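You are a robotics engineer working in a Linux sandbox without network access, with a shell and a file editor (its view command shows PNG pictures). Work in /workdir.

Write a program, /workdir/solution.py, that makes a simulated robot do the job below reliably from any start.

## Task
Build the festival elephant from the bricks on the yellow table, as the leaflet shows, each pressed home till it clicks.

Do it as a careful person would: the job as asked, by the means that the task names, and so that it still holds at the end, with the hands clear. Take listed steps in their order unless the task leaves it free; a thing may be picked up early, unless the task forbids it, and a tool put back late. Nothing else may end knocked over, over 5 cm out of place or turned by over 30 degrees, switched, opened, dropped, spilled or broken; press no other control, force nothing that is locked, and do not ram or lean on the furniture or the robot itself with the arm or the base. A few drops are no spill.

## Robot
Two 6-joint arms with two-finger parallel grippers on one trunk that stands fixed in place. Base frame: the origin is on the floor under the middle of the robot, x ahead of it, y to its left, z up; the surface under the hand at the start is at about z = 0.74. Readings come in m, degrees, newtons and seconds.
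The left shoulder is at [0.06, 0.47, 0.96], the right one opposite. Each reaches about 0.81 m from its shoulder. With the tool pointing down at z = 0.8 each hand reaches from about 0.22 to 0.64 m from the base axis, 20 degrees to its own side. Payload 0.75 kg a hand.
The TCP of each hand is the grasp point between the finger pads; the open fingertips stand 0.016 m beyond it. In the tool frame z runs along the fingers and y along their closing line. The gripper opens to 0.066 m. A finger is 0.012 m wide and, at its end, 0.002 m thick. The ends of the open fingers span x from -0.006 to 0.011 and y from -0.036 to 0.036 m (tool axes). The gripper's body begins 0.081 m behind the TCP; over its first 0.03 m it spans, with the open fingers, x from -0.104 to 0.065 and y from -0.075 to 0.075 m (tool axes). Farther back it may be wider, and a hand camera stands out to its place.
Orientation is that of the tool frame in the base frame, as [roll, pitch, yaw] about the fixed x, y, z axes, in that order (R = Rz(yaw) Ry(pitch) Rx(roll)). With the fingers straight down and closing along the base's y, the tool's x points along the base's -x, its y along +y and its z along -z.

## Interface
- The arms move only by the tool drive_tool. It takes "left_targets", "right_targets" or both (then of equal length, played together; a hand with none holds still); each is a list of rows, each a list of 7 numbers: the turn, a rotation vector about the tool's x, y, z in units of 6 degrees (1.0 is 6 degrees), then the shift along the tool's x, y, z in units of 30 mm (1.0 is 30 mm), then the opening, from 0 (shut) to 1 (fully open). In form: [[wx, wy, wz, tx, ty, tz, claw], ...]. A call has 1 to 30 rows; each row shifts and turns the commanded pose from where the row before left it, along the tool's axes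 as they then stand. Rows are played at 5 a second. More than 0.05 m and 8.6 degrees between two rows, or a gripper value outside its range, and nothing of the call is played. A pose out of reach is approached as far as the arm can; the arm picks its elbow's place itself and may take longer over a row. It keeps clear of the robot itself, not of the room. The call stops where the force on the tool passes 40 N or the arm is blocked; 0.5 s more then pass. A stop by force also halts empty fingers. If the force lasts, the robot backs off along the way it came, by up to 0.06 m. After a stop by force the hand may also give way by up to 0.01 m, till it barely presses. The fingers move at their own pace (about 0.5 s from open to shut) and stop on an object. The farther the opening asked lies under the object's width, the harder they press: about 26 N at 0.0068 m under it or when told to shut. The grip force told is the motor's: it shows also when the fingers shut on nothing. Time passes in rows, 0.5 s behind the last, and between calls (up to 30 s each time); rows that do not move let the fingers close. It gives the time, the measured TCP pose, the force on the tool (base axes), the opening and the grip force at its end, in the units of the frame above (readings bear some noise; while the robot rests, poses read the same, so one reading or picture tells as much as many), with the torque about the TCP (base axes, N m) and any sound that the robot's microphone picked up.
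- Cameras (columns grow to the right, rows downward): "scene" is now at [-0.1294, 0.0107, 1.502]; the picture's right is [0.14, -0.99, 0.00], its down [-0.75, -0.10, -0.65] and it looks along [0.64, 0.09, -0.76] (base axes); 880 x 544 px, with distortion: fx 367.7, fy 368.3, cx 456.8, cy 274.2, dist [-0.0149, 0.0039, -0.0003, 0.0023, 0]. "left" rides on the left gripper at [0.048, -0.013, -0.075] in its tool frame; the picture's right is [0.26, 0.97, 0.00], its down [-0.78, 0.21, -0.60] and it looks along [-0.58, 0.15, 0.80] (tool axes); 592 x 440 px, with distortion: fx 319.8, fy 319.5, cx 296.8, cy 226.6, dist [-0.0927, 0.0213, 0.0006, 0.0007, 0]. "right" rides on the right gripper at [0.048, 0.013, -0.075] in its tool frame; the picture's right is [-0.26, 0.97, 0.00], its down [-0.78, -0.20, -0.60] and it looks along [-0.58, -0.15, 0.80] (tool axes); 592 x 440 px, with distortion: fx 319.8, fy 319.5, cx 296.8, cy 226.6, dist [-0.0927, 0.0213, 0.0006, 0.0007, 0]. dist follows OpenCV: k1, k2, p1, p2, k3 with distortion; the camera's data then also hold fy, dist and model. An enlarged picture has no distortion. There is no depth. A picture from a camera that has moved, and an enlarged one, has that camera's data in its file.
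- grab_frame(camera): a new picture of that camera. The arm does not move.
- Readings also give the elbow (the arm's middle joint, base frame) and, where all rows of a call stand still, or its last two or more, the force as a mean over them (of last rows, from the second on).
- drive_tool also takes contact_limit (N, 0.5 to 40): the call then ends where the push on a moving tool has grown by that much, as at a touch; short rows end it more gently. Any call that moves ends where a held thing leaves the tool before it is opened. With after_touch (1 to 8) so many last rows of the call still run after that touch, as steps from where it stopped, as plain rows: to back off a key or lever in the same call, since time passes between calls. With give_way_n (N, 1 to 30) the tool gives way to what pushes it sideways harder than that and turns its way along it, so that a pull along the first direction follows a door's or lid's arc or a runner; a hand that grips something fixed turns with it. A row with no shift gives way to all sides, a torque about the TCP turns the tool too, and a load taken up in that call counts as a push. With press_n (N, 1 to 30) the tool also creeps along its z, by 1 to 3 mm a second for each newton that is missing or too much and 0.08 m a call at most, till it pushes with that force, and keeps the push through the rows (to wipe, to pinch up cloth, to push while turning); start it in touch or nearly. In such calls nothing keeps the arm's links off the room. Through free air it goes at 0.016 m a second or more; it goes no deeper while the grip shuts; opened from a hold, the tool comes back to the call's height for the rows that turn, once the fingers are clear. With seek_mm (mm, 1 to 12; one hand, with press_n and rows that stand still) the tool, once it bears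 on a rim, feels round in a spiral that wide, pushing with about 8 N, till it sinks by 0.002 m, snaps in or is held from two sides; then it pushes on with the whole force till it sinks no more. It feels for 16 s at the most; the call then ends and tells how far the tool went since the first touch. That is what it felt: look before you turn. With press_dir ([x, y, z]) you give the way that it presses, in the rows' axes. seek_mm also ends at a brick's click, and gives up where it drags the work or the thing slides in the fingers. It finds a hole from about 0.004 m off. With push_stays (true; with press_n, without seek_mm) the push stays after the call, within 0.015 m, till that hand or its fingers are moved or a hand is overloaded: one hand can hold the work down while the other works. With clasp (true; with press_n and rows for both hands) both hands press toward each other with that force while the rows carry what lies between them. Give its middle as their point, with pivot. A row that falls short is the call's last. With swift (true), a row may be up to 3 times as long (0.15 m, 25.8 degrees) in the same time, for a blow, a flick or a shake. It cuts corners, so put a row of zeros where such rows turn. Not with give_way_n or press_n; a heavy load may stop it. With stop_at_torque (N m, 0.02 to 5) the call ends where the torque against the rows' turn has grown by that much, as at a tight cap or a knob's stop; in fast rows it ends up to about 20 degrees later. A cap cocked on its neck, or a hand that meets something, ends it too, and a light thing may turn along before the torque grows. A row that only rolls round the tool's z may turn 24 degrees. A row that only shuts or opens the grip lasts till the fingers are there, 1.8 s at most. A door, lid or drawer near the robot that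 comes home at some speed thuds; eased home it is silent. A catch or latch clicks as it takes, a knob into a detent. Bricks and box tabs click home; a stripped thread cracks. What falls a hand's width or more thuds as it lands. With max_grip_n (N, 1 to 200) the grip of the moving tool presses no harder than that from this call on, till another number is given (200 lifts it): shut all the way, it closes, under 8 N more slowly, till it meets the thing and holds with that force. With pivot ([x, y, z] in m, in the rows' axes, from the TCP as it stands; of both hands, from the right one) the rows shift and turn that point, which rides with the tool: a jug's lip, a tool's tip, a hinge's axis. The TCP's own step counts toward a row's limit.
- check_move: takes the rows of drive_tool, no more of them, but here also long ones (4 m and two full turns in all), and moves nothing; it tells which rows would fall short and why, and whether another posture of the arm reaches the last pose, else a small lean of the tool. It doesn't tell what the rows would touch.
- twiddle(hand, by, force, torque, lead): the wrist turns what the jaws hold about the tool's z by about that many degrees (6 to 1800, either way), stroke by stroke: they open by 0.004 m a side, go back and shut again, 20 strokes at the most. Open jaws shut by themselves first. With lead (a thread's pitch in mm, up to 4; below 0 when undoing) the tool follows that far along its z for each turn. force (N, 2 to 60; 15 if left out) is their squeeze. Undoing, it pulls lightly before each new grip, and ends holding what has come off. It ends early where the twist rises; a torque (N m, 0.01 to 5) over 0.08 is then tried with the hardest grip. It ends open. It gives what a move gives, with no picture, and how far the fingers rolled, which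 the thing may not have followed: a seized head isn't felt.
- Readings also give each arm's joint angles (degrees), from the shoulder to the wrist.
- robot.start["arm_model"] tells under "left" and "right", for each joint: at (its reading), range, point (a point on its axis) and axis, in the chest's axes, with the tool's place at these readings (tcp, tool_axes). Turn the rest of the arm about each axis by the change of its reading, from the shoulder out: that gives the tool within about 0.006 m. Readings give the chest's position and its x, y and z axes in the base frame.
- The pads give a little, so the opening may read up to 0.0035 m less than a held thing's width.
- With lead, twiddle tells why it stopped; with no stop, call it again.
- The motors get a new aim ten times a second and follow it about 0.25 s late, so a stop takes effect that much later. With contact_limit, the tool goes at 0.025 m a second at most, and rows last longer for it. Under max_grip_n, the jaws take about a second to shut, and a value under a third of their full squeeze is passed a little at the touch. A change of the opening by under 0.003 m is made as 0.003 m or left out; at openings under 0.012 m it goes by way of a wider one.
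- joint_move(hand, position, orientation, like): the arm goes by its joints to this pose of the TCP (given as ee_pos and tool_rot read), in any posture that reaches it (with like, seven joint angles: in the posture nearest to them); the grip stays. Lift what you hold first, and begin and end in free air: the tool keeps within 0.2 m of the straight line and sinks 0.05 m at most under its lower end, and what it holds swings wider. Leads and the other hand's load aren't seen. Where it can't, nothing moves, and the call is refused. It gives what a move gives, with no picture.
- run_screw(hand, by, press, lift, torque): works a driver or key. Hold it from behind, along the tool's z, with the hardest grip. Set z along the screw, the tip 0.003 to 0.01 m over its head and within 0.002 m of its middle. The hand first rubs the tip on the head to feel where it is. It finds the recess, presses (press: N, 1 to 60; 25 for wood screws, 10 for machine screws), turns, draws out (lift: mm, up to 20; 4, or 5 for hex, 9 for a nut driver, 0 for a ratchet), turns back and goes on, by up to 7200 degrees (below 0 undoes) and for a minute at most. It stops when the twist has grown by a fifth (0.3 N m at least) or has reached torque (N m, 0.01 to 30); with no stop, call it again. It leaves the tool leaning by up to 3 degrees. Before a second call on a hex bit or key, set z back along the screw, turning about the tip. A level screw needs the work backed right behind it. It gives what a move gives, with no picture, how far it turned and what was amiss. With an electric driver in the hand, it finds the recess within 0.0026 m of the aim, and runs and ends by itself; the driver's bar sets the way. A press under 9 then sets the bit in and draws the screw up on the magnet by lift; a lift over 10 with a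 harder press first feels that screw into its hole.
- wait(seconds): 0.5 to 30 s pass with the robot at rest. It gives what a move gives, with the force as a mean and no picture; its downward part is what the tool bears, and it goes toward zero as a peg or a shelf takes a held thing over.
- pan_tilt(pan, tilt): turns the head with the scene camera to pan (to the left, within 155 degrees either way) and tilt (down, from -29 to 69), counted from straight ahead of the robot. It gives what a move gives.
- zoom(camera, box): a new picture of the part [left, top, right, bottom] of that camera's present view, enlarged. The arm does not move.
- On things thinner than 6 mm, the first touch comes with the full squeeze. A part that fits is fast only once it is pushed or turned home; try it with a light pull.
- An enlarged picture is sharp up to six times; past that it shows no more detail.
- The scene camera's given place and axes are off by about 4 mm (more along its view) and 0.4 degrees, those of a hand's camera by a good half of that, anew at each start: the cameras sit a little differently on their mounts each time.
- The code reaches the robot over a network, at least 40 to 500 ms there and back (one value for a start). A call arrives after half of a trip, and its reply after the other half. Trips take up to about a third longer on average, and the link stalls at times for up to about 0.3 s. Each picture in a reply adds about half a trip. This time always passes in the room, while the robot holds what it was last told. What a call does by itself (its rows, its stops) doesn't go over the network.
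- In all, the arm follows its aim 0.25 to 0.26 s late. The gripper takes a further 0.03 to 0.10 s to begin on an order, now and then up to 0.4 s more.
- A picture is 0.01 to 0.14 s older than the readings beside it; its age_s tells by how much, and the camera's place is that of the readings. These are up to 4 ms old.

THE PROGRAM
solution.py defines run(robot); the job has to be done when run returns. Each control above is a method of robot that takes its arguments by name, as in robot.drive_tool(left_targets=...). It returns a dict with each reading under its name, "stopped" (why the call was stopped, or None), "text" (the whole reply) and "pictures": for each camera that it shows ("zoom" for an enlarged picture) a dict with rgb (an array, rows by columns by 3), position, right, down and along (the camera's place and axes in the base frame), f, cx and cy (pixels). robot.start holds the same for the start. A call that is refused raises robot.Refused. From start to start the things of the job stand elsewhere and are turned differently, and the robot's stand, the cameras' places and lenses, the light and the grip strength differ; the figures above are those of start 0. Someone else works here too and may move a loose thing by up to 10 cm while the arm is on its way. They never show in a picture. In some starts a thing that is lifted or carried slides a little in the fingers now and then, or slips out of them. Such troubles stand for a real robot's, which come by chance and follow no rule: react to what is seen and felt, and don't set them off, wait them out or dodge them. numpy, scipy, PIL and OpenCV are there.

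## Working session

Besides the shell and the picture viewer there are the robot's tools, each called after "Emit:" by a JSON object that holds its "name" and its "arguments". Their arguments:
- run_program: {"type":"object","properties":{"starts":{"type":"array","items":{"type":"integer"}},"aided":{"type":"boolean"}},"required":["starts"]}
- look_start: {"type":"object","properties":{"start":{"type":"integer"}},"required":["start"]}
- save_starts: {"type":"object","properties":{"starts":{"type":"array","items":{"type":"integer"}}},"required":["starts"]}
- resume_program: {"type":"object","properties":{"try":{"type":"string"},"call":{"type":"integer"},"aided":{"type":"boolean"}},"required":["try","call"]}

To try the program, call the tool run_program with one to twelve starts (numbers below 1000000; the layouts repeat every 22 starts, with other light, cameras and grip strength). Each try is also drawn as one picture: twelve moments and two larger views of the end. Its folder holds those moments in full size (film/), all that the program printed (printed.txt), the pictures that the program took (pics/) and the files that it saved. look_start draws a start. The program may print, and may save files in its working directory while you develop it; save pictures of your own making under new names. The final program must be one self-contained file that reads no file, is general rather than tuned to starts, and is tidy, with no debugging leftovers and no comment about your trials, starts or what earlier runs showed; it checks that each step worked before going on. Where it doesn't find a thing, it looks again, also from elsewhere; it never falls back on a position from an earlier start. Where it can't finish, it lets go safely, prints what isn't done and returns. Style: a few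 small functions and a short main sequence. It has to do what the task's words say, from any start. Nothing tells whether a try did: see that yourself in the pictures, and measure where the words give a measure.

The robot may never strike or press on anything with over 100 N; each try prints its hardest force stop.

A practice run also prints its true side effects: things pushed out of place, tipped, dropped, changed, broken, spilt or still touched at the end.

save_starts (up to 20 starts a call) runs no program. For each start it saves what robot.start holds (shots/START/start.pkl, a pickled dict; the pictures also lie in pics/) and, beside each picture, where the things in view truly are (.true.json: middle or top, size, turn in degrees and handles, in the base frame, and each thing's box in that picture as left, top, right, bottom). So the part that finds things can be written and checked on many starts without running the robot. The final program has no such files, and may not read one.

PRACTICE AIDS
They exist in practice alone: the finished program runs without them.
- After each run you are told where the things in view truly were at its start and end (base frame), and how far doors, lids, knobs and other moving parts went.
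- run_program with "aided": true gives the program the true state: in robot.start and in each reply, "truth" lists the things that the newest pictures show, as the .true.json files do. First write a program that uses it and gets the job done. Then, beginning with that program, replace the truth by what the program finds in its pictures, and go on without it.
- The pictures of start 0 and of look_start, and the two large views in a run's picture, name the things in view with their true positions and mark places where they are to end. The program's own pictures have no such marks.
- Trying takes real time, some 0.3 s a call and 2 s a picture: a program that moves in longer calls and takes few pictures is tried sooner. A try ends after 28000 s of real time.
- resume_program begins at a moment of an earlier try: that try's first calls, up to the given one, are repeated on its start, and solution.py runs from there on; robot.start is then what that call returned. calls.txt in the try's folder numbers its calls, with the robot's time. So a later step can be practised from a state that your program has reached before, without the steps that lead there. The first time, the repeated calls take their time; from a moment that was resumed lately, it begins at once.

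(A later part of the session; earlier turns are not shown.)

```bash
cd /workdir/dev; cat plan.py
```

```text
# ---------------------------------------------------------------- planning

Grasp = namedtuple('Grasp', 'cost arm hold width')  # hold: the tool's pose in the brick's frame
Tug = namedtuple('Tug', 'arm hold opening shut shift')  # shut: whether the fingers close on the thing
TILTS, SHIFTS = (0, 10, -10, 20, -20, 30, -30, -37), (0, 0.016, -0.016)
SPARE = 0.016  # by which the fingers stand wider than a brick as they come down


def pinch(x, yaw, tilt):
    """The tool's pose on a brick, with the fingertips at its walls, tilted about their closing line."""
    return flat(x, 0, 0.0135 + 0.0035 * abs(np.sin(np.radians(tilt))), yaw) @ DOWN @ turn(0, tilt, 0) @ flat(0, 0, -0.012)


def tilt_of(T):
    return np.degrees(np.arcsin(np.clip(T[2, 0], -1, 1)))


def backed(T, by):
    return T @ flat(0, 0, -by)


def grasps(table, brick, arms, tilts, shifts=(0,)):
    """The ways in which the brick can be taken, the easiest first."""
    part, solids, found = brick.part, table.obstacles(brick), []
    for yaw in (0, 180) + (90, 270) * int(part.half[0] < 0.02 and part.form != 'slope'):
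        width = 2 * part.half[int(yaw % 180 == 0)]
        for arm, tilt, x in product(arms, tilts, [x for x in shifts if abs(x) < part.half[0] - 0.007 or x == 0]):
            hold = pinch(x, yaw, tilt)
            T = brick.pose @ hold
            if arm.chain.reaches(T):
                room = min(clearance(T, width + SPARE, solids), clearance(backed(T, 0.06), OPEN, solids))
                cost = abs(tilt) / 40 + abs(x) / 0.03 + 100 * max(0, 0.012 - room) + (width < 0.02) / 2
                cost += abs(arm.chain.joints(T)[5]) / 400 + table.whim()
                found += [Grasp(cost, arm, hold, width)] * int(room > 0)
    return sorted(found, key=lambda grasp: grasp.cost)


def direct_way(table, step, bricks, arm):
    """One of the bricks, a grasp and a pose on the plate with which the step is done in one carry; or None."""
    ways = []
    for brick in (b for b in bricks if b.part is step.part):
        for grasp, yaw in product(grasps(table, brick, [arm], [0]), range(0, 360, step.part.period)):
            seat = step.slot @ turn(0, 0, yaw)
            T, (shift, angle) = table.plate @ seat @ grasp.hold, apart(brick.pose, table.plate @ seat)
            if abs((table.plate @ step.slot)[:3, 1] @ T[:3, 1]) > 0.9 and arm.chain.reaches(T, 0.568):
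                ways.append((grasp.cost + abs(arm.chain.joints(T)[5]) / 200 + angle * (shift < 0.008), brick, grasp, seat))
    return min(ways, key=lambda way: way[0])[1:] if ways else None


def span(arm, P):
    return norm(P[..., :2] - arm.chain.shoulder[:2], axis=-1)


def relay_way(table, brick, arms, builder, merit, avoid=False):
    """A grasp and a free place to lay the brick. Merit rates points of the table; it is infinite where they won't do."""
    spacing, solids = table.spacing(brick, avoid), table.obstacles(brick)
    points, room = GRID[::8, ::8].reshape(-1, 3), spacing[::8, ::8].ravel()
    away = norm(points - brick.pose[:3, 3], axis=1)
    cost = merit(points) + away + 20 * np.maximum(0, norm(brick.part.half) + 0.035 - room)
    usable = np.isfinite(cost) & (room > brick.part.half.min() + 0.02) & (points[:, 0] > 0.265) & (away > 0.02)
    rim, ways = brick.part.lines[::4, :3], []
    for grasp in grasps(table, brick, arms, TILTS, SHIFTS)[:24]:
        near = np.flatnonzero(usable & (span(grasp.arm, points) < 0.57 + 0.2 * norm(grasp.hold[:2, 2])))
        for i, yaw in product(near[np.argsort(cost[near])][:150], (0, 30, -30, 60, -60, 90, -90)):
            heading = bearing(points[i] - grasp.arm.chain.shoulder) + yaw
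            place = flat(*points[i], heading - bearing(-grasp.hold[:, 0]) + 180 * (grasp.hold[2, 0] > 0.05))
            T, radial = place @ grasp.hold, bearing(points[i] - builder.chain.shoulder)
            either_way = brick.part.period < 360 or 28 < abs(wrap(bearing(place[:, 0]) - radial)) < 152
            if (either_way and grasp.arm.chain.stretch(T) < 0.572 and spacing[cell(carry(place, rim))].min() > 0.022
                    and clearance(T, grasp.width + SPARE, solids) > 0.01 and grasp.arm.chain.reaches(T)):
                ways.append((grasp.cost + cost[i], grasp, place))
                break
    return min(ways, key=lambda way: way[0])[1:] if ways else None


def sweep(bodies, shift, margin):
    """The cells that these bodies pass over as they slide."""
    return grown(footprint([np.vstack([P, P + shift]) for P in bodies]), margin)


def in_the_way(table, lane, but=None):
    return [b for b in table.bricks if b is not but and (footprint(b.part.model.bulk(b.pose)) & lane).any()]


def handy(points, arm, other, slack=0.0):
    """Whether a plate there suits this arm and leaves room for the other to pass bricks over."""
    return (abs(span(arm, points) - 0.405) < 0.045 + slack) & (span(other, points) > 0.74 - slack) & (points[..., 0] > 0.34 - slack)


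def plate_ways(table, arms):
    """Arms and shifts that would bring the plate to a handy place, the least work first."""
    here, bodies, ways = table.plate[:3, 3], table.stage.bulk(table.plate)[:1], []
    points = GRID[::10, ::10].reshape(-1, 3)
    for arm, other in (arms, arms[::-1]):
        passes = sum(span(arm, b.pose[:3, 3]) > 0.57 for b in table.bricks)
        shifts = points[handy(points, arm, other)] - here
        for shift in shifts[np.argsort(norm(shifts, axis=1))][:70]:
            lane = sweep(bodies, shift, 0.018)
            if not (footprint([bodies[0] + shift]) & table.large).any() and not any((lane & u).any() for u in table.unknown):
                ways.append((norm(shift) + 0.06 * len(in_the_way(table, lane)) + 0.03 * passes, arm, shift, lane))
    return [way[1:] for way in sorted(ways, key=lambda way: way[0])]


def plate_touch(table, arm, shift):
    """The tool's pose on the plate, in the plate's frame, with both open fingertips on it; None if there is none."""
    solids, ways = table.obstacles(table.plate), []
    for x, y, yaw, tilt in product((0, 0.04, -0.04), (0, 0.036, -0.036), range(0, 360, 15), (0, -12, -24, -34, -42)):
        hold = flat(x, y, PLATE_H - 0.002, yaw) @ DOWN @ turn(0, tilt, 0) @ flat(0, 0, -0.018)
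        T = table.plate @ hold
        if ((abs(carry(hold, box((0,), (-0.034, 0.034), (0.018,)))[:, :2]) < PLATE.half - 0.005).all()
                and arm.chain.stretch(T) < 0.56 and clearance(T, OPEN, solids) > 0.003):
            ways.append((np.hypot(x, y) / 0.02 - tilt / 30 + abs(wrap(bearing(-T[:, 0]) - bearing(T[:3, 3] - arm.chain.shoulder))) / 90, hold))
    holds = (hold for _, hold in sorted(ways, key=lambda way: way[0]))
    return next((h for h in holds if all(arm.chain.reaches(frame(s) @ table.plate @ h) for s in (0 * shift, shift))), None)


def tug_holds(part):
    """Holds for drawing a brick along, with their cost: pinched low, even askew, or hooked over its far edge."""
    fold = 2 if part.half[0] > 0.02 else 4
    for yaw, tilt in product(range(0, 360, 10), (0, -25, -40, -50)):
        tool = DOWN @ turn(0, tilt, 0) @ flat(0, 0, -0.012)
        skew = abs(wrap(yaw * fold)) / fold * (part.form != 'round')
        if skew <= 30:
            for x in np.unique(np.array([-1, 0, 1]) * max(0, part.half[0] - 0.016)):
                yield skew / 30 - tilt / 50 + abs(x) / 0.1, flat(x, 0, 0.012, yaw) @ tool, 0.048 + 0.0006 * skew, True
        elif skew >= 60 and tilt <= -40:
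            depth = part.half[1] / np.sin(np.radians(skew)) + 0.008
            yield 4.5 - skew / 30, turn(0, 0, yaw) @ flat(depth, 0, 0.02) @ tool, 0.02, False


def tug_way(table, brick, arms):
    """For a brick that can't be lifted where it lies: a way to draw it off, and the lane that has to be free for that."""
    solids, spacing, holds, ways = table.obstacles(*table.bricks), table.spacing(brick), [], []
    for arm, (cost, hold, opening, shut) in product(arms, tug_holds(brick.part)):
        T = brick.pose @ hold
        if arm.chain.reaches(T, 0.588) and clearance(T, opening, solids) > 0:
            holds.append((cost + 40 * max(0, arm.chain.stretch(T) - 0.56) + 3 * table.whim(), arm, hold, opening, shut))
    for cost, arm, hold, opening, shut in sorted(holds, key=lambda h: h[0])[:24]:
        T = brick.pose @ hold
        fingers, body = (carry(T, P) for P in hand_points(opening))
        low = [P[P[:, 2] < TABLE + 0.03] for P in (fingers, body)] + brick.part.model.bulk(brick.pose)
        for yaw, length in product((0, 35, -35, 70, -70) if shut else (0,), (0.035, 0.07, 0.13)):
            shift = turn(0, 0, bearing(T[:, 0]) + yaw)[:3, 0] * length
            end, lane = brick.pose[:3, 3] + shift, sweep([P for P in low if len(P)], shift, 0.005)
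            if (end[0] > 0.24 and all(clearance(frame(shift * t) @ T, opening, solids) > 0 for t in (0.5, 1))
                    and arm.chain.reaches(frame(shift) @ T, bend=7)):
                lack = max(0, span(arm, end) - 0.56) + max(0, 0.05 - spacing[cell(end)]) / 2
                work = 50 * lack + 8 * length + 2.5 * len(in_the_way(table, lane, brick))
                ways.append((cost + work, Tug(arm, hold, opening, shut, shift), lane))
    return min(ways, key=lambda way: way[0])[1:] if ways else None
```

```bash
cd /workdir/dev; cat act.py; cat dbg2.py; cat ../build.sh; cat ../res.py; cat r6.py; cat replay.py; cat util.py; cat ed.py
```

```text
# ---------------------------------------------------------------- handling

HOVER = 0.0068  # of a brick's underside over its seat, just clear of the studs


def sight(arm, model, guess, reach):
    """The pose of a thing near the guess, as the hand's camera sees it."""
    view = arm.look()
    fit = locate(view, model, guess, reach)
    if fit.quality < 0.62: dump('sight', view, guess, model.main.name)  #DBG
    log('sight', model.main.name, round(fit.quality, 2), tw(gapT(guess, fit.pose)))  #DBG
    if fit.quality < 0.55:
        raise Setback(f'the {model.main.name} is not where it was seen')
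    return fit.pose


def view_from(table, arm, model, pose, T):
    """Bring the empty hand down from above to about the pose T, and find the thing that the survey saw at this pose."""
    T, safe = arm.chain.within(T @ turn(0, max(0, -15 - tilt_of(T)), 0), 0.565), table.summit(0.06)
    arm.command(arm.chain.joints(raised(T, max(0.0, safe - T[2, 3]))))
    if T[2, 3] < safe - 0.003:
        arm.glide(T)
    return arm.calibrate(sight(arm, model, pose, 0.035), pose)


class Load:
    """A brick that is picked up, and how it sits in the fingers."""

    def __init__(self, table, brick, grasp):
        self.table, self.arm, self.part, self.grasp = table, grasp.arm, brick.part, grasp
        arm, hold, model = grasp.arm, grasp.hold, brick.part.model
        B = view_from(table, arm, model, brick.pose, backed(brick.pose @ hold, 0.07))
        arm.opening = grasp.width + SPARE
        arm.glide(backed(B @ hold, 0.032))
        B = arm.calibrate(sight(arm, model, B, 0.02), brick.pose)
        for k in range(5):
            off = twist(inv(B @ hold) @ arm.pose)[3:]
            log('off', tw(inv(B @ hold) @ arm.pose))  #DBG
            if (abs(off + (0, 0, 0.0002)) < (0.0025, 0.0025, 0.0018)).all():
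                break
            if k:
                arm.approach(B @ hold, -0.006 * (B @ hold)[:3, 2], 0.6)
            else:
                if abs(off[1]) > 0.004:
                    arm.move(backed(B @ hold, 0.028))
                arm.move(backed(B @ hold, 0.0012))
            B = sight(arm, model, B, 0.02)
        arm.grip(0)
        if abs(arm.width - grasp.width + 0.001) > 0.004:
            raise Setback(f'the fingers missed the {self.part.name}')
        self.held, self.origin = inv(arm.pose) @ B, brick.pose
        log('gripped', arm.width, tw(gapT(brick.pose, B)))  #DBG

    def find(self, view):
        """Measure the brick in the fingers, where it may have slid."""
        if not self.holds():
            raise Setback(f'the {self.part.name} slipped out')
        guess, model = self.arm.pose @ self.held, self.part.model
        fit = track(view, model, guess, 0.004, NEAR)
        if fit.quality < 0.66:
            tips = self.arm.pose @ flat(0, 0, 0.012)
            slid = [tips @ turn(0, a, 0) @ flat(0, 0, z) @ inv(tips) @ guess for a in range(-24, 25, 8) for z in (0, 0.004)]
            fit = best([fit] + [track(view, model, T, 0.01, 2 * NEAR, 1, 0.001) for T in slid])
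        self.q = fit.quality  #DBG
        if fit.quality < 0.5:
            dump('held', view, guess, self.part.name)  #DBG
            raise Setback(f'the {self.part.name} cannot be made out in the fingers')
        self.held = inv(self.arm.pose) @ fit.pose
        view.blockers.append(hull(carry(fit.pose, self.part.envelope * 1.06)))

    def holds(self):
        return self.arm.opening == 0 and self.arm.width > self.grasp.width - 0.006

    def carry_over(self, B):
        """Bring the brick to this pose, as low as what lies on the way allows."""
        T = B @ inv(self.held)
        track = np.array([self.arm.chain.forward(q)[:2, 3] for q in self.arm.path(self.arm.q, self.arm.chain.joints(T))])
        passes = norm(track - self.table.plate[:2, 3], axis=1).min() < 0.2
        self.arm.cross(T, (self.table.summit(0.02) if passes else TABLE + 0.044) + (T - B)[2, 3])

    def lay(self, place):
        arm = self.arm
        self.carry_over(raised(place, 0.025))
        self.find(arm.look())
        T = place @ inv(self.held)
        arm.move(raised(T, 0.006))
        arm.move(raised(T, -0.003))
        log('laid', tw(inv(T) @ arm.pose), arm.force)  #DBG
        self.release()

    def release(self):
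        """Open just a little at first, so that the fingertips can't jam between studs beside the brick."""
        self.arm.grip(self.grasp.width + 0.002)
        self.arm.move(backed(self.arm.pose, 0.008))
        self.arm.opening = self.grasp.width + SPARE
        self.arm.glide(backed(self.arm.pose, 0.035))
        self.arm.grip(OPEN)


class Fitting:
    """Sets a held brick on its seat and presses it in."""

    def __init__(self, load, step, seat):
        self.load, self.arm, self.seat, self.aside = load, load.arm, seat, step.away * 0.007
        self.stage, self.plate, self.quality, self.clicks = load.table.stage, load.table.plate, 1.0, load.arm.clicks

    def tool(self, lift, aside=0.0, shift=(0, 0)):
        return self.plate @ flat(aside + shift[0], shift[1], lift) @ self.seat @ inv(self.load.held)

    def look(self, *guesses):
        """Measure the brick and the plate in one picture: how far the brick is off sideways, and how high."""
        view = self.arm.look()
        self.load.find(view)
        fit = best(track(view, self.stage, T, 0.005, LOOSE) for T in (self.plate, *guesses))
        if fit.quality < self.quality - 0.04:
            fit = best([fit, locate(view, self.stage, self.plate, 0.025)])
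        shift, angle = apart(fit.pose @ self.seat, self.plate @ self.seat)
        if fit.quality < 0.56 or (shift > 0.009 or angle > 3) and not guesses:
            log('plate', round(fit.quality, 2), tw(gapT(self.plate, fit.pose)))  #DBG
            dump('plate', view, self.plate, self.load.table.built)  #DBG
            raise Setback('the plate is not where it was seen')
        log('first', tw(gapT(self.plate @ self.seat, fit.pose @ self.seat))) if self.quality == 1 else 0  #DBG
        self.quality, self.plate = fit
        studs = self.load.part.studs * (1, 1, 0)
        self.off = carry(inv(self.plate) @ self.arm.pose @ self.load.held, studs) - carry(self.seat, studs)
        log('  q %.2f %.2f' % (self.load.q, fit.quality), tw(inv(self.plate @ self.seat) @ self.arm.pose @ self.load.held), 'H', tw(self.load.grasp.hold @ self.load.held), 'F', self.arm.force)  #DBG
        return norm(self.off[:, :2], axis=1).max(), self.off[:, 2].mean()

    def line_up(self, shift):
        """Hover right over the studs; tells whether that was reached."""
        for k in range(6):
            back = self.plate[:3, 0] * self.aside + (0, 0, 0.008)
            self.arm.approach(self.tool(HOVER, 0, shift), back, 0.9 if k == 0 else 0.6)
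            self.look()
            miss = norm(self.off[:, :2] - shift, axis=1).max()
            if miss < 0.0005 + 0.00008 * k and self.off[:, 2].min() > 0.0048 and self.off[:, 2].mean() < 0.0085:
                return True
        return False

    def press(self):
        """Lower the brick and push. If it is seen to stand on the studs, lift it off again and tell so."""
        self.arm.move(raised(self.arm.pose, min(0, 0.002 - self.off[:, 2].mean())))
        log('lowered')  #DBG
        height = HOVER
        with suppress(Setback):
            for force in self.arm.push():
                if height > 0.003:
                    miss, height = self.look()
                if height > 0.0037 and (force > 10 or miss > 0.0008):
                    self.arm.move(raised(self.arm.pose, 0.01))
                    return False
        return True

    def clicked(self):
        return self.arm.clicks > self.clicks

    def pull(self):
        """A click may go unheard, so try with a light pull: a brick that is fast takes the plate along."""
        down = self.arm.pose
        self.arm.move(raised(down, 0.008))
        fast = self.look(self.arm.pose @ inv(down) @ self.plate)[1] < 0.002
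        log('PULL', fast, (self.arm.pose - down)[2, 3])  #DBG
        if fast:
            self.arm.move(down)
        return fast

    def run(self):
        """Tells whether the brick is fast. If not, it sits on its seat, but the grip could not press it home."""
        if apart(self.load.origin, self.plate @ self.seat)[0] > 0.008 or self.look()[1] > 0.0037:
            self.load.carry_over(raised(self.plate @ self.seat, 0.05))
            self.look()
            self.arm.move(self.tool(0.017, self.aside))
            self.look()
        pulled = False
        for k in range(10):
            if apart(self.load.grasp.hold @ self.load.held, np.eye(4))[1] > 12 or self.load.held[2, 3] > 0.031:
                raise Setback(f'the {self.load.part.name} has slid too far in the fingers')
            shift = 0.0005 * (k > 1) * np.array([np.cos(2.4 * k), np.sin(2.4 * k)])
            if (self.off[:, 2].mean() <= 0.0037 or self.line_up(shift)) and self.press():
                if self.clicked() or pulled:
                    return self.clicked()
                if self.pull():
                    return True
                pulled = True
        raise Setback(f'the {self.load.part.name} does not go on its studs')


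def thumb(arm, part, B):
    """Press with the fingertips on the studs of a brick that sits on its seat; tells whether it clicked."""
    clicks, (x, _, z) = arm.clicks, part.studs.mean(0)
    log('THUMB', part.name)  #DBG
    arm.grip(0.014)
    for dx in (0, 0.016, -0.016) if part.half[0] > 0.02 else (0, 0):
        if arm.clicks == clicks:
            T = frame(carry(B, np.array([x + dx, 0, z + 0.018])), arm.pose[:3, :3])
            arm.glide(raised(T, 0.015))
            arm.move(T)
            with suppress(Setback):
                list(arm.push())
            arm.move(raised(T, 0.02))
    arm.grip(OPEN)
    return arm.clicks > clicks


def put_on(table, step, brick, grasp, seat):
    load = Load(table, brick, grasp)
    fitting = Fitting(load, step, seat)
    try:
        fast = fitting.run()
    except Setback:
        fast = fitting.clicked()
        if not fast:
            if load.holds():
                load.lay(load.origin)
            raise
    load.release()
    if not fast and not thumb(load.arm, step.part, fitting.plate @ seat):
        raise Setback(f'the {step.part.name} does not click')


def inspect(table, arm):
    """Look at the whole plate with the empty hand. Returns a loose brick that lies on it, or None."""
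    options = [frame((*table.plate[:2, 3], max(table.summit(0.06), 0.84))) @ turn(0, 0, bearing(table.plate[:, 0]) + yaw)
               @ DOWN @ flat(0.05, 0, 0) for yaw in (0, 180)]
    T = min(options, key=lambda T: abs(arm.chain.joints(T)[5]))
    plate = view_from(table, arm, table.stage, table.plate, T)
    if apart(plate, table.plate)[0] > 0.008:
        raise Setback('the plate has moved')
    stray = table.missing() and find_stray(arm.look(), table.stage, plate, table.missing())
    return stray and Brick(stray.part, table.plate @ inv(plate) @ stray.pose)


def draw(table, model, pose, tug):
    """Set the fingertips on a thing, or round it, and draw it along the table."""
    arm, hold = tug.arm, tug.hold
    pose = view_from(table, arm, model, pose, raised(backed(pose @ hold, 0.06), 0.025))
    T, arm.opening = pose @ hold, tug.opening
    arm.glide(raised(T, 0.035))
    arm.move(raised(T, 0.008))
    arm.move(T)
    log('set', tw(gapT(T, arm.pose)), arm.force)  #DBG
    arm.look() if EXTRA else 0  #DBG
    if tug.shut:
        arm.grip(0)
        log('shut', arm.width)  #DBG
        arm.look() if EXTRA else 0  #DBG
    arm.glide(*[frame(tug.shift * t) @ T for t in np.linspace(0, 1, int(norm(tug.shift) / 0.03) + 2)[1:]])
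    log('slid', tw(gapT(frame(tug.shift) @ T, arm.pose)), arm.force)  #DBG
    arm.look() if EXTRA else 0  #DBG
    arm.grip(tug.opening)
    arm.glide(raised(arm.pose, 0.05))
    arm.grip(OPEN)


# ---------------------------------------------------------------- the job

def relay(table, brick, arms, builder, merit, avoid=False):
    """Lay the brick on a place of merit; tells whether a way was found."""
    way = relay_way(table, brick, arms, builder, merit, avoid)
    if way:
        log('RELAY', brick.part.name, brick.pose[:2, 3], way[0].arm.hand, 't%d' % round(tilt_of(way[0].hold)), way[1][:2, 3])  #DBG
        Load(table, brick, way[0]).lay(way[1])
    return bool(way)


def loosen(table, brick, arms, builder, avoid=False, depth=2):
    """Draw a brick that can't be lifted to a better place, or clear the way for that; tells whether a way was found."""
    way = not grasps(table, brick, arms, TILTS, SHIFTS) and tug_way(table, brick, arms)
    if not way:
        return False
    tug, lane = way
    if blocking := in_the_way(table, lane, brick):
        if depth and clear_away(table, blocking, arms, builder, lane | avoid, depth - 1):
            return True
        if not table.doubt:  # else the neighbours are nudged aside
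            return False
    log('TUG', brick.part.name, brick.pose[:2, 3], tug.arm.hand, 't%d' % round(tilt_of(tug.hold)), 'yaw %d' % bearing(tug.hold[:, 0]), tug.shut, tug.shift[:2])  #DBG
    draw(table, brick.part.model, brick.pose, tug)
    return True


def clear_away(table, bricks, arms, builder, lane, depth=2):
    """One move that gets one of these bricks out of the lane; tells whether a way was found."""
    bricks = sorted(bricks, key=lambda b: min(span(arm, b.pose[:3, 3]) for arm in arms))

    def merit(P):
        return 0.3 * (abs(span(builder, P) - 0.39) > 0.14)

    return (any(relay(table, b, arms, builder, merit, grown(lane, 0.015)) for b in bricks)
            or any(loosen(table, b, arms, builder, lane, depth) for b in bricks))


def bring_plate(table, arms):
    """One move that gets the plate to a place that is handy for one arm."""
    for arm, shift, lane in plate_ways(table, arms)[:30]:
        hold, blocking = plate_touch(table, arm, shift), in_the_way(table, lane)
        if hold is not None and not blocking:
            log('PLATE', arm.hand, table.plate[:2, 3], 't%d' % round(tilt_of(hold)), shift[:2])  #DBG
            return draw(table, table.stage, table.plate, Tug(arm, hold, OPEN, False, shift))
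        if hold is not None and clear_away(table, blocking, arms, arm, lane):
            return
    raise Setback('the plate cannot be brought within reach')


def bring_brick(table, arms, wanted, builder):
    """One move that gets one of these bricks nearer to being taken by the builder."""
    wanted = sorted(wanted, key=lambda b: span(builder, b.pose[:3, 3]))
    shared = np.maximum(*(span(arm, GRID) for arm in arms)) < 0.62

    def merit(P):
        return np.where(abs(span(builder, P) - 0.41) < 0.135, 0, np.inf)

    if not (any(relay(table, b, arms, builder, merit) for b in wanted)
            or any(loosen(table, b, arms, builder) for b in wanted)
            or clear_away(table, in_the_way(table, shared, wanted[0]), arms, builder, shared)):
        raise Setback(f'no way is found to take the {wanted[0].part.name}')


def look_over(robot, arms, built, doubt):
    """Survey the table from the head, with the arms out of the way."""
    for arm in arms:
        arm.park()
    table = Survey(overview(robot), built, doubt=doubt)
    log('SURVEY', built, 'plate q %.2f' % table.plate_quality, None if table.plate is None else table.plate[:2, 3], len(table.bricks), 'unknown', [GRID[u].mean(0)[:2] for u in table.unknown])  #DBG
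    if table.plate is None:
        raise Setback('the plate is not to be seen')
    return table


def look_for(table, arms, part):
    """Such bricks on the table. Where the head shows none, the hands look behind the platform and the model."""
    for (x, y, yaw), arm in product(((0.33, 0.08, 0), (0.33, 0.36, 0), (0.5, 0.2, 45), (0.33, 0.55, 0)), arms):
        if any(b.part is part for b in table.bricks):
            break
        for each in arms:
            each.park()
        side = np.sign(arm.chain.shoulder[1])
        arm.command(arm.chain.joints(flat(x, side * y, 0.93, side * (95 + yaw)) @ DOWN))
        table.bricks += [b for b in Survey(arm.look(), table.built, LOOSE).bricks
                         if all(norm((b.pose - known.pose)[:2, 3]) > 0.03 for known in table.bricks)]
        log('SWEEP', arm.hand, [(b.part.name, b.pose[:2, 3]) for b in table.bricks if b.part is part])  #DBG
        arm.park()
    if found := [b for b in table.bricks if b.part is part]:
        return found
    raise Setback(f'the {part.name} is not to be seen')


def advance(table, arms):
    """Do the next thing that is needed; tells whether that put a brick on."""
    step = LEAFLET[table.built]
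    seat = (table.plate @ step.slot)[:3, 3]
    builder, other = sorted(arms, key=lambda arm: span(arm, seat))
    suits = handy(table.plate[:3, 3], builder, other, 0.04)
    if not (suits or table.built and 0.28 < span(builder, seat) < 0.55 and seat[0] > 0.27):
        bring_plate(table, arms)
        return False
    stray = (step.part in table.missing() or direct_way(table, step, table.bricks, builder)) and inspect(table, builder)
    log('STRAY', stray.part.name, tw(inv(table.plate @ step.slot) @ stray.pose)) if stray else 0  #DBG
    wanted = [stray] if stray else look_for(table, arms, step.part)
    if way := direct_way(table, step, wanted, builder):
        log('PUT', table.built, step.part.name, way[1].arm.hand, way[0].pose[:2, 3])  #DBG
        put_on(table, step, *way)
    else:
        bring_brick(table, arms, wanted, builder)
    return bool(way)


def recover(arms):
    """Let go and lift the hands off the table."""
    for arm in arms:
        with suppress(Setback, arm.robot.Refused):
            if arm.pose[2, 3] < 0.95:
                arm.grip(arm.width + 0.008)
                arm.glide(raised(arm.pose, 0.06))
                arm.grip(OPEN)


def run(robot):
    robot = Spy(robot)  #DBG
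    arms = [Arm(robot, hand) for hand in ('left', 'right')]
    robot.pan_tilt(pan=0, tilt=52)
    built = setbacks = moves = 0
    while built < len(LEAFLET) and setbacks < 12 and moves < 30:
        try:
            if advance(look_over(robot, arms, built, setbacks), arms):
                built, setbacks, moves = built + 1, 0, 0
            moves += 1
        except (Setback, robot.Refused) as why:
            print(why)
            log('!!', why)  #DBG
            setbacks += 1
            recover(arms)
    for arm in arms:
        arm.park()
    print('built', built)
import pickle, time
np.set_printoptions(precision=3, suppress=True, linewidth=200)
T0=time.time(); CALLS=[0]
EXTRA=False
def log(*a):
    with open('log.txt','a') as f: print('[%d %ds]'%(CALLS[0],time.time()-T0),*a,file=f)
def tw(T):
    v=twist(T); return '(%s | %s)'%(' '.join('%.1f'%x for x in v[3:]*1000),' '.join('%.1f'%x for x in np.degrees(v[:3])))
class Spy:
    def __init__(self,r): self._r=r; self.start=r.start; self.Refused=r.Refused
    def __getattr__(self,n):
        f=getattr(self._r,n)
        def g(**k):
            CALLS[0]+=1; r=f(**k)
            if r.get('heard'): log('HEARD',r['heard'])
            return r
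        return g
def gapT(A,B): return untwist(gap(A,B))
DUMPS=[0]
def dump(kind,view,guess,what):
    DUMPS[0]+=1
    if DUMPS[0]<12: pickle.dump((dict(view.__dict__),guess,what),open('dump_%d_%s.pkl'%(CALLS[0],kind),'wb'))
#!/bin/bash
cd /workdir/dev
if [ "$1" = final ]; then cat head.py see.py survey.py arms.py plan.py act.py | grep -v '#DBG$' > ../solution.py
else cat head.py dbg2.py see.py survey.py arms.py plan.py act.py $1 > ../solution.py; fi
python -c "import ast;ast.parse(open('/workdir/solution.py').read())"
"""res.py START FILE : debug build + FILE, whose go(robot) runs with robot.start patched for a resume."""
import sys,pickle,subprocess,numpy as np
S=pickle.load(open(f'/workdir/shots/{int(sys.argv[1])}/start.pkl','rb'))
def plain(x):
    if isinstance(x,dict): return {k:plain(v) for k,v in x.items() if k not in('rgb','text','truth')}
    return np.asarray(x).tolist() if isinstance(x,(np.ndarray,list,tuple)) else x
extra='\nSTART0=%r\n'%plain(S)+open(sys.argv[2]).read()+'''
_run=run
def run(robot):
    robot=Spy(robot); robot.start=START0
    arms=[Arm(robot,h) for h in ('left','right')]
    r=robot.wait(seconds=0.5)
    for a in arms:
        a.read(r); a.aim=a.q; a.opening=OPEN if a.width>0.06 else 0 if r[a.hand+'_finger_force']>5 else a.width
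    go(robot,arms)
'''
open('/workdir/dev/_extra.py','w').write(extra); subprocess.run(['/workdir/build.sh','_extra.py'])
def go(robot,arms):
    arm=arms[0]
    table=look_over(robot,arms,4,0)
    P=np.array([0.329,0.433,0.748])
    for yaw,tilt in ((0,0),(90,0),(-90,0),(150,0),(0,30)):
        T=flat(*P,yaw)@DOWN@turn(0,tilt,0)@flat(0,0,-0.09)
        arm.command(arm.chain.joints(T)); arm.look()
    arm.park()
import sys,glob,json,re,pickle,os
sys.path.insert(0,'/workdir/dev')
import numpy as np, cv2
def load_lib(path='/workdir/solution.py'):
    import types
    L=types.ModuleType('L'); exec(compile(open(path).read(),path,'exec'),L.__dict__); return L
def pic(p):
    d=json.load(open(p[:-4]+'.json')); d['rgb']=cv2.imread(p)[...,::-1].copy(); return d
def pics(run): return sorted(glob.glob(f'/workdir/runs/{run}/pics/*.png'),key=lambda p:int(os.path.basename(p).split('_')[0]))
def start(n): return pickle.load(open(f'/workdir/shots/{n}/start.pkl','rb'))
import sys,pickle,glob,time,numpy as np,cv2
np.set_printoptions(precision=4,suppress=True,linewidth=200)
KIND={'green base plate':'plate','grey two-by-two brick':'grey 2x2','grey two-by-six brick':'grey 2x6','grey two-by-two sloped brick':'grey slope','grey one-by-two brick':'grey 1x2','red two-by-four brick':'red 2x4','grey two-by-four brick':'grey 2x4','pink two-by-four brick':'pink 2x4','blue two-by-two brick':'blue 2x2','orange round brick':'orange round'}
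def draw(L,view,items,blockers=(),k=2,crop=None):
    im=cv2.resize(view.rgb,None,fx=k,fy=k,interpolation=cv2.INTER_CUBIC)
    if len(blockers):
        h,w=view.rgb.shape[:2]
        U,V=np.meshgrid(np.arange(w),np.arange(h))
        K=np.array([[view.f[0],0,view.c[0]],[0,view.f[1],view.c[1]],[0,0,1]])
        xy=cv2.undistortPoints(np.stack([U,V],-1).reshape(-1,1,2).astype(np.float32),K,view.dist).reshape(h,w,2)
        P=L.carry(view.T,np.dstack([xy,np.ones((h,w))])*0.4)
        m=cv2.resize(L.hidden(view.eye,P,blockers).astype(np.uint8),None,fx=k,fy=k)
        cv2.drawContours(im,cv2.findContours(m,cv2.RETR_LIST,cv2.CHAIN_APPROX_NONE)[0],-1,(0,255,255),1)
    for it in items:
        model,T=it[:2]; b=it[2] if len(it)>2 else blockers
        i,s=L.support(view,model,T,b)
        uv=(view.project(L.carry(T,model.points[i]))+0.5)*k-0.5
        for (u,v),q in zip(uv,s): cv2.circle(im,(int(u*16),int(v*16)),16,(0,255,0) if q>0.4 else (255,0,255),-1,cv2.LINE_AA,4)
    if crop is not None:
        c=(view.project(crop[0][None])[0]*k).astype(int); r=crop[1]
        im=np.pad(im,((r,r),(r,r),(0,0)))[max(c[1],0):max(c[1],0)+2*r,max(c[0],0):max(c[0],0)+2*r]
        im=np.pad(im,((0,2*r-im.shape[0]),(0,2*r-im.shape[1]),(0,0)))
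    return im
def sheet(ims,cols,out='pics/m1.png'):
    H=max(i.shape[0] for i in ims);W=max(i.shape[1] for i in ims)
    m=np.zeros((H*((len(ims)+cols-1)//cols),W*cols,3),np.uint8)
    for k,i in enumerate(ims): m[k//cols*H:k//cols*H+i.shape[0],k%cols*W:k%cols*W+i.shape[1]]=i
    cv2.imwrite(out,m[...,::-1])
def sub(f,a,b):
    s=open(f).read(); assert s.count(a)==1,(f,a,s.count(a)); open(f,'w').write(s.replace(a,b))
def between(f,a,b,new):
    s=open(f).read(); assert s.count(a)==1,(f,a,s.count(a)); i=s.index(a); j=s.index(b,i+1) if b else len(s); open(f,'w').write(s[:i]+new+s[j:])
```

```bash
cd /workdir; cat mont.py; cat runs/030_start4/log.txt; cat runs/030_start4/printed.txt; python mont.py 3 1 runs/030_start4/pics/33[579]_left.png runs/030_start4/pics/34[24]_left.png
```

```text
import sys
from PIL import Image
def mont(files,out,cols=2,scale=1.0):
    ims=[Image.open(f).convert('RGB') for f in files]
    W=max(i.size[0] for i in ims); H=max(i.size[1] for i in ims)
    rows=(len(ims)+cols-1)//cols
    m=Image.new('RGB',(W*cols,H*rows))
    for k,im in enumerate(ims): m.paste(im,((k%cols)*W,(k//cols)*H))
    if scale!=1: m=m.resize((int(m.size[0]*scale),int(m.size[1]*scale)),Image.LANCZOS)
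    m.save(out)
if __name__=='__main__':
    mont(sys.argv[3:], 'pics/m1.png', int(sys.argv[1]), float(sys.argv[2]))
[12 208s] SURVEY 4 plate q 0.86 [0.397 0.273] 5 unknown [array([0.337, 0.437])]
```

View /workdir/pics/m1.png

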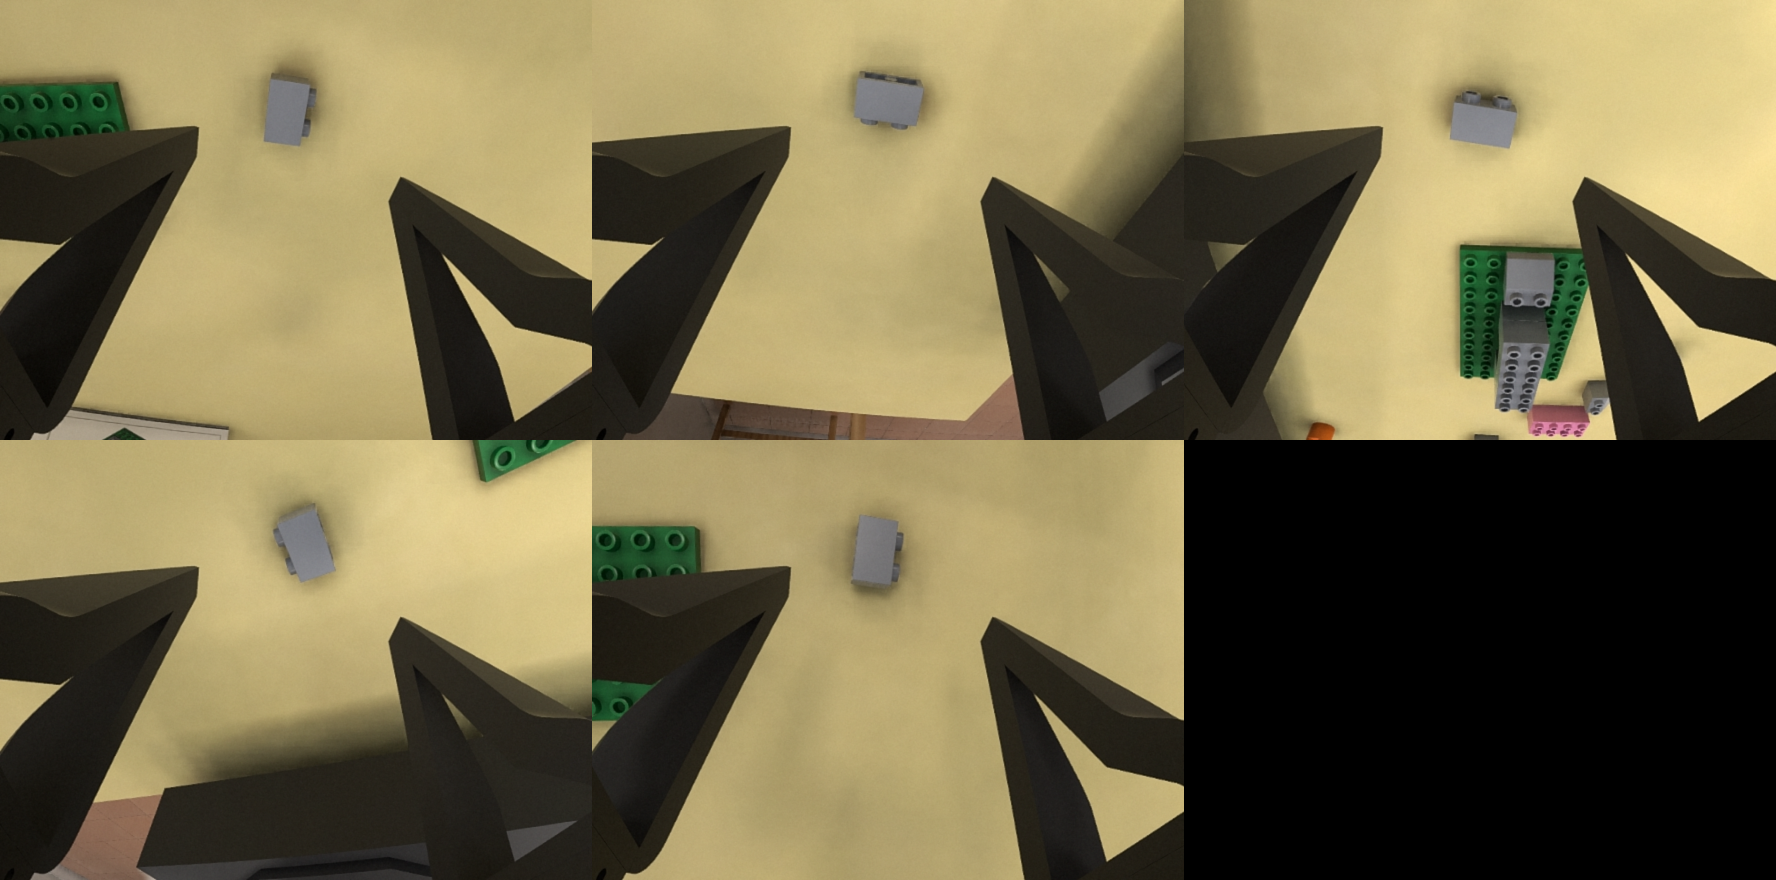

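```bash
cd /workdir; for d in runs/029*; do echo $d; head -1 $d/log.txt | cut -c1-60; tail -1 $d/log.txt | cut -c1-80; stat -c %y $d/log.txt; done; cat runs/029_start4/printed.txt | tail -5; sed -n 275,290p runs/029_start4/calls.txt | cut -c1-260; cat dev/sim.py
```

```text
runs/029_start11
[12 13s] SURVEY 0 plate q 0.92 [0.349 0.066] 10 unknown []
[771 941s] press 13 [ 2.1 -1.9 16.4]
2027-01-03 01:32:27.984672798 +0000
runs/029_start3
[12 12s] SURVEY 0 plate q 0.93 [0.303 0.007] 11 unknown []
[808 911s] press 13 [ 3.4 -1.5 12.9]
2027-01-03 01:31:58.666537846 +0000
runs/029_start4
[12 12s] SURVEY 0 plate q 0.93 [0.393 0.274] 10 unknown []
[706 848s] !! the grey 1x2 is not to be seen
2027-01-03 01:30:53.694535105 +0000
the grey 1x2 is not to be seen
the grey 1x2 is not to be seen
the grey 1x2 is not to be seen
the grey 1x2 is not to be seen
built 4
275 256.8 s joint_move
276 257.7 s drive_tool
277 257.8 s grab_frame
278 259.5 s drive_tool
279 259.7 s grab_frame
280 260.9 s joint_move
281 261.1 s grab_frame
282 263.5 s drive_tool
283 264.8 s drive_tool
284 266.1 s drive_tool
285 267.4 s drive_tool
286 268.8 s drive_tool
287 269.9 s drive_tool
288 271.9 s joint_move
289 272.1 s grab_frame
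290 272.3 s zoom
"""Planner-only simulation on true layouts (N) or reshuffled ones (N:seed)."""
from replay import *
from util import KIND
import time
L=load_lib(); np.set_printoptions(precision=3,suppress=True,linewidth=200)
PARTS={s.part.name:s.part for s in L.LEAFLET}
EYE=np.array([-0.13,0,1.5])
def layout(n):
    th={}
    for f in glob.glob(f'/workdir/shots/{n}/pics/*.true.json'):
        for t in json.load(open(f))['things']: th[(t['name'],tuple(t['centre']))]=t
    bricks=[];leaf=None
    for t in th.values():
        T=L.flat(*t['centre'][:2],L.TABLE,t['yaw'])
        if 'plate' in t['name']: plate=T
        elif 'leaflet' in t['name']: leaf=t
        elif t['name'] in KIND:
            p=PARTS[KIND[t['name']]]
            bricks.append(L.Brick(p,T))
    return plate,bricks,pickle.load(open('/workdir/dev/leaf.pkl','rb'))[n]
class Eye: eye=EYE
class Fake(L.Survey):
    def __init__(s,W):
        s.view=Eye; s.built=W.built; s.stage=L.STAGES[W.built]; s.doubt=0; s.plate=W.plate; s.bricks=list(W.bricks); s.unknown=[]; s.fallen=[]
        s.shown=W.shown; s.large=W.large
        s.bare=s.shown&~s.large&~L.footprint([P for b in s.bricks for P in b.part.model.bulk(b.pose)]+s.stage.bulk(s.plate),EYE)
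class World:
    def __init__(W,spec):
        n,*seed=map(int,spec.split(':')); W.plate,W.bricks,leaf=layout(n); W.built=0; W.rng=np.random.default_rng(seed or [0]); W.n=n
        W.shown=~L.hidden(EYE,L.GRID,[L.PLATFORM])&(L.GRID[...,0]<0.86)
        W.large=(abs(L.GRID[...,1])>0.66)|~W.shown
        c=np.array(leaf['centre']) if n<10 else np.r_[max(b.pose[0,3] for b in W.bricks)+0.1,np.mean([b.pose[1,3] for b in W.bricks])]; F=L.flat(*c[:2],L.TABLE,leaf['yaw']+90 if abs(L.wrap(leaf['yaw']+90))<90 else leaf['yaw']-90); W.leaf=F
        foot=L.carry(F,L.box((-0.035,0.1),(-0.19,0.19),(0,0.26))); W.large|=L.footprint([foot],EYE)
        if seed:
            spots=[b.pose for b in W.bricks]; out=[]
            for s in sorted(L.LEAFLET,key=lambda s:W.rng.random()):
                for _ in range(3000):
                    p=spots[W.rng.integers(len(spots))][:3,3]+np.r_[W.rng.normal(0,0.03,2),0]; T=L.flat(*p,W.rng.uniform(0,360))
                    if min(np.hypot(p[0]-.06,abs(p[1])-.47),9)>0.715 or p[0]<0.215: continue
                    m=L.grown(L.footprint(s.part.model.bulk(T)),0.016)
                    if not (m&(L.footprint([P for b in out for P in b.part.model.bulk(b.pose)]+L.STAGES[0].bulk(W.plate))|L.grown(L.footprint([foot]),0.01))).any() and L.carry(T,s.part.corners)[:,0].min()>0.19: break
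                out.append(L.Brick(s.part,T))
            W.bricks=out
def simulate(spec):
    W=World(spec); acts=[]
    R=type('R',(),{'start':start(W.n)})(); arms=[L.Arm(R,h) for h in ('left','right')]
    def drop(b): W.bricks=[x for x in W.bricks if x is not b]
    class Load:
        def __init__(s,table,b,g): s.b=b; s.g=g
        def lay(s,place): drop(s.b); W.bricks.append(L.Brick(s.b.part,place@L.flat(*W.rng.normal(0,.002,2),0,W.rng.normal(0,1)))); acts.append('r'+s.g.arm.hand[0]+'%d'%round(np.degrees(np.arccos(min(1,-s.g.hold[2,2])))))
    def draw(table,model,pose,tug):
        new=L.frame(tug.shift*0.88)@pose@L.turn(0,0,W.rng.normal(0,5))
        if model.main is L.PLATE: W.plate=new; acts.append('PLATE%d'%(100*L.norm(tug.shift)))
        else:
            b=[b for b in W.bricks if b.pose is pose][0]; drop(b); W.bricks.append(L.Brick(b.part,new)); acts.append(('TUG' if tug.shut else 'HOOK')+'%d'%round(L.tilt_of(tug.hold)))
    def put_on(table,step,b,g,seat): drop(b); acts.append('P%d'%W.built)
    L.inspect=lambda *a:None
    L.Load,L.draw,L.put_on,L.log=Load,draw,put_on,lambda *a:0
    fails=0;t0=time.time()
    if len(W.bricks)<11: return print(spec,'only',len(W.bricks))
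    while W.built<11 and fails<3 and len(acts)<60:
        t=Fake(W); t.doubt=fails
        try:
            if L.advance(t,arms): W.built+=1; fails=0
        except L.Setback as e: fails+=1; why=str(e); acts.append('!')
    print(spec,'OK' if W.built==11 else 'FAIL',len(acts),'%ds'%(time.time()-t0),' '.join(acts) if W.built<11 or len(acts)>27 or '-v' in sys.argv else ' '.join(a for a in acts if a[0] not in 'r' and not a[1:].isdigit()))
    if W.built<11:
        print('    ',why if fails else 'loop','plate',W.plate[:2,3],[(b.pose[:2,3],round(L.bearing(b.pose[:,0])),round(min(L.span(a,b.pose[:3,3]) for a in arms),3)) for b in W.bricks if b.part is L.LEAFLET[W.built].part],'leaf x',W.leaf[0,3])
        pickle.dump((W.plate,[(b.part.name,b.pose) for b in W.bricks],W.built),open(f'/tmp/fail_{spec}.pkl','wb'))
    sys.stdout.flush()
if __name__=='__main__':
    for spec in sys.argv[1:]:
        if spec[0]!='-': simulate(spec)
```

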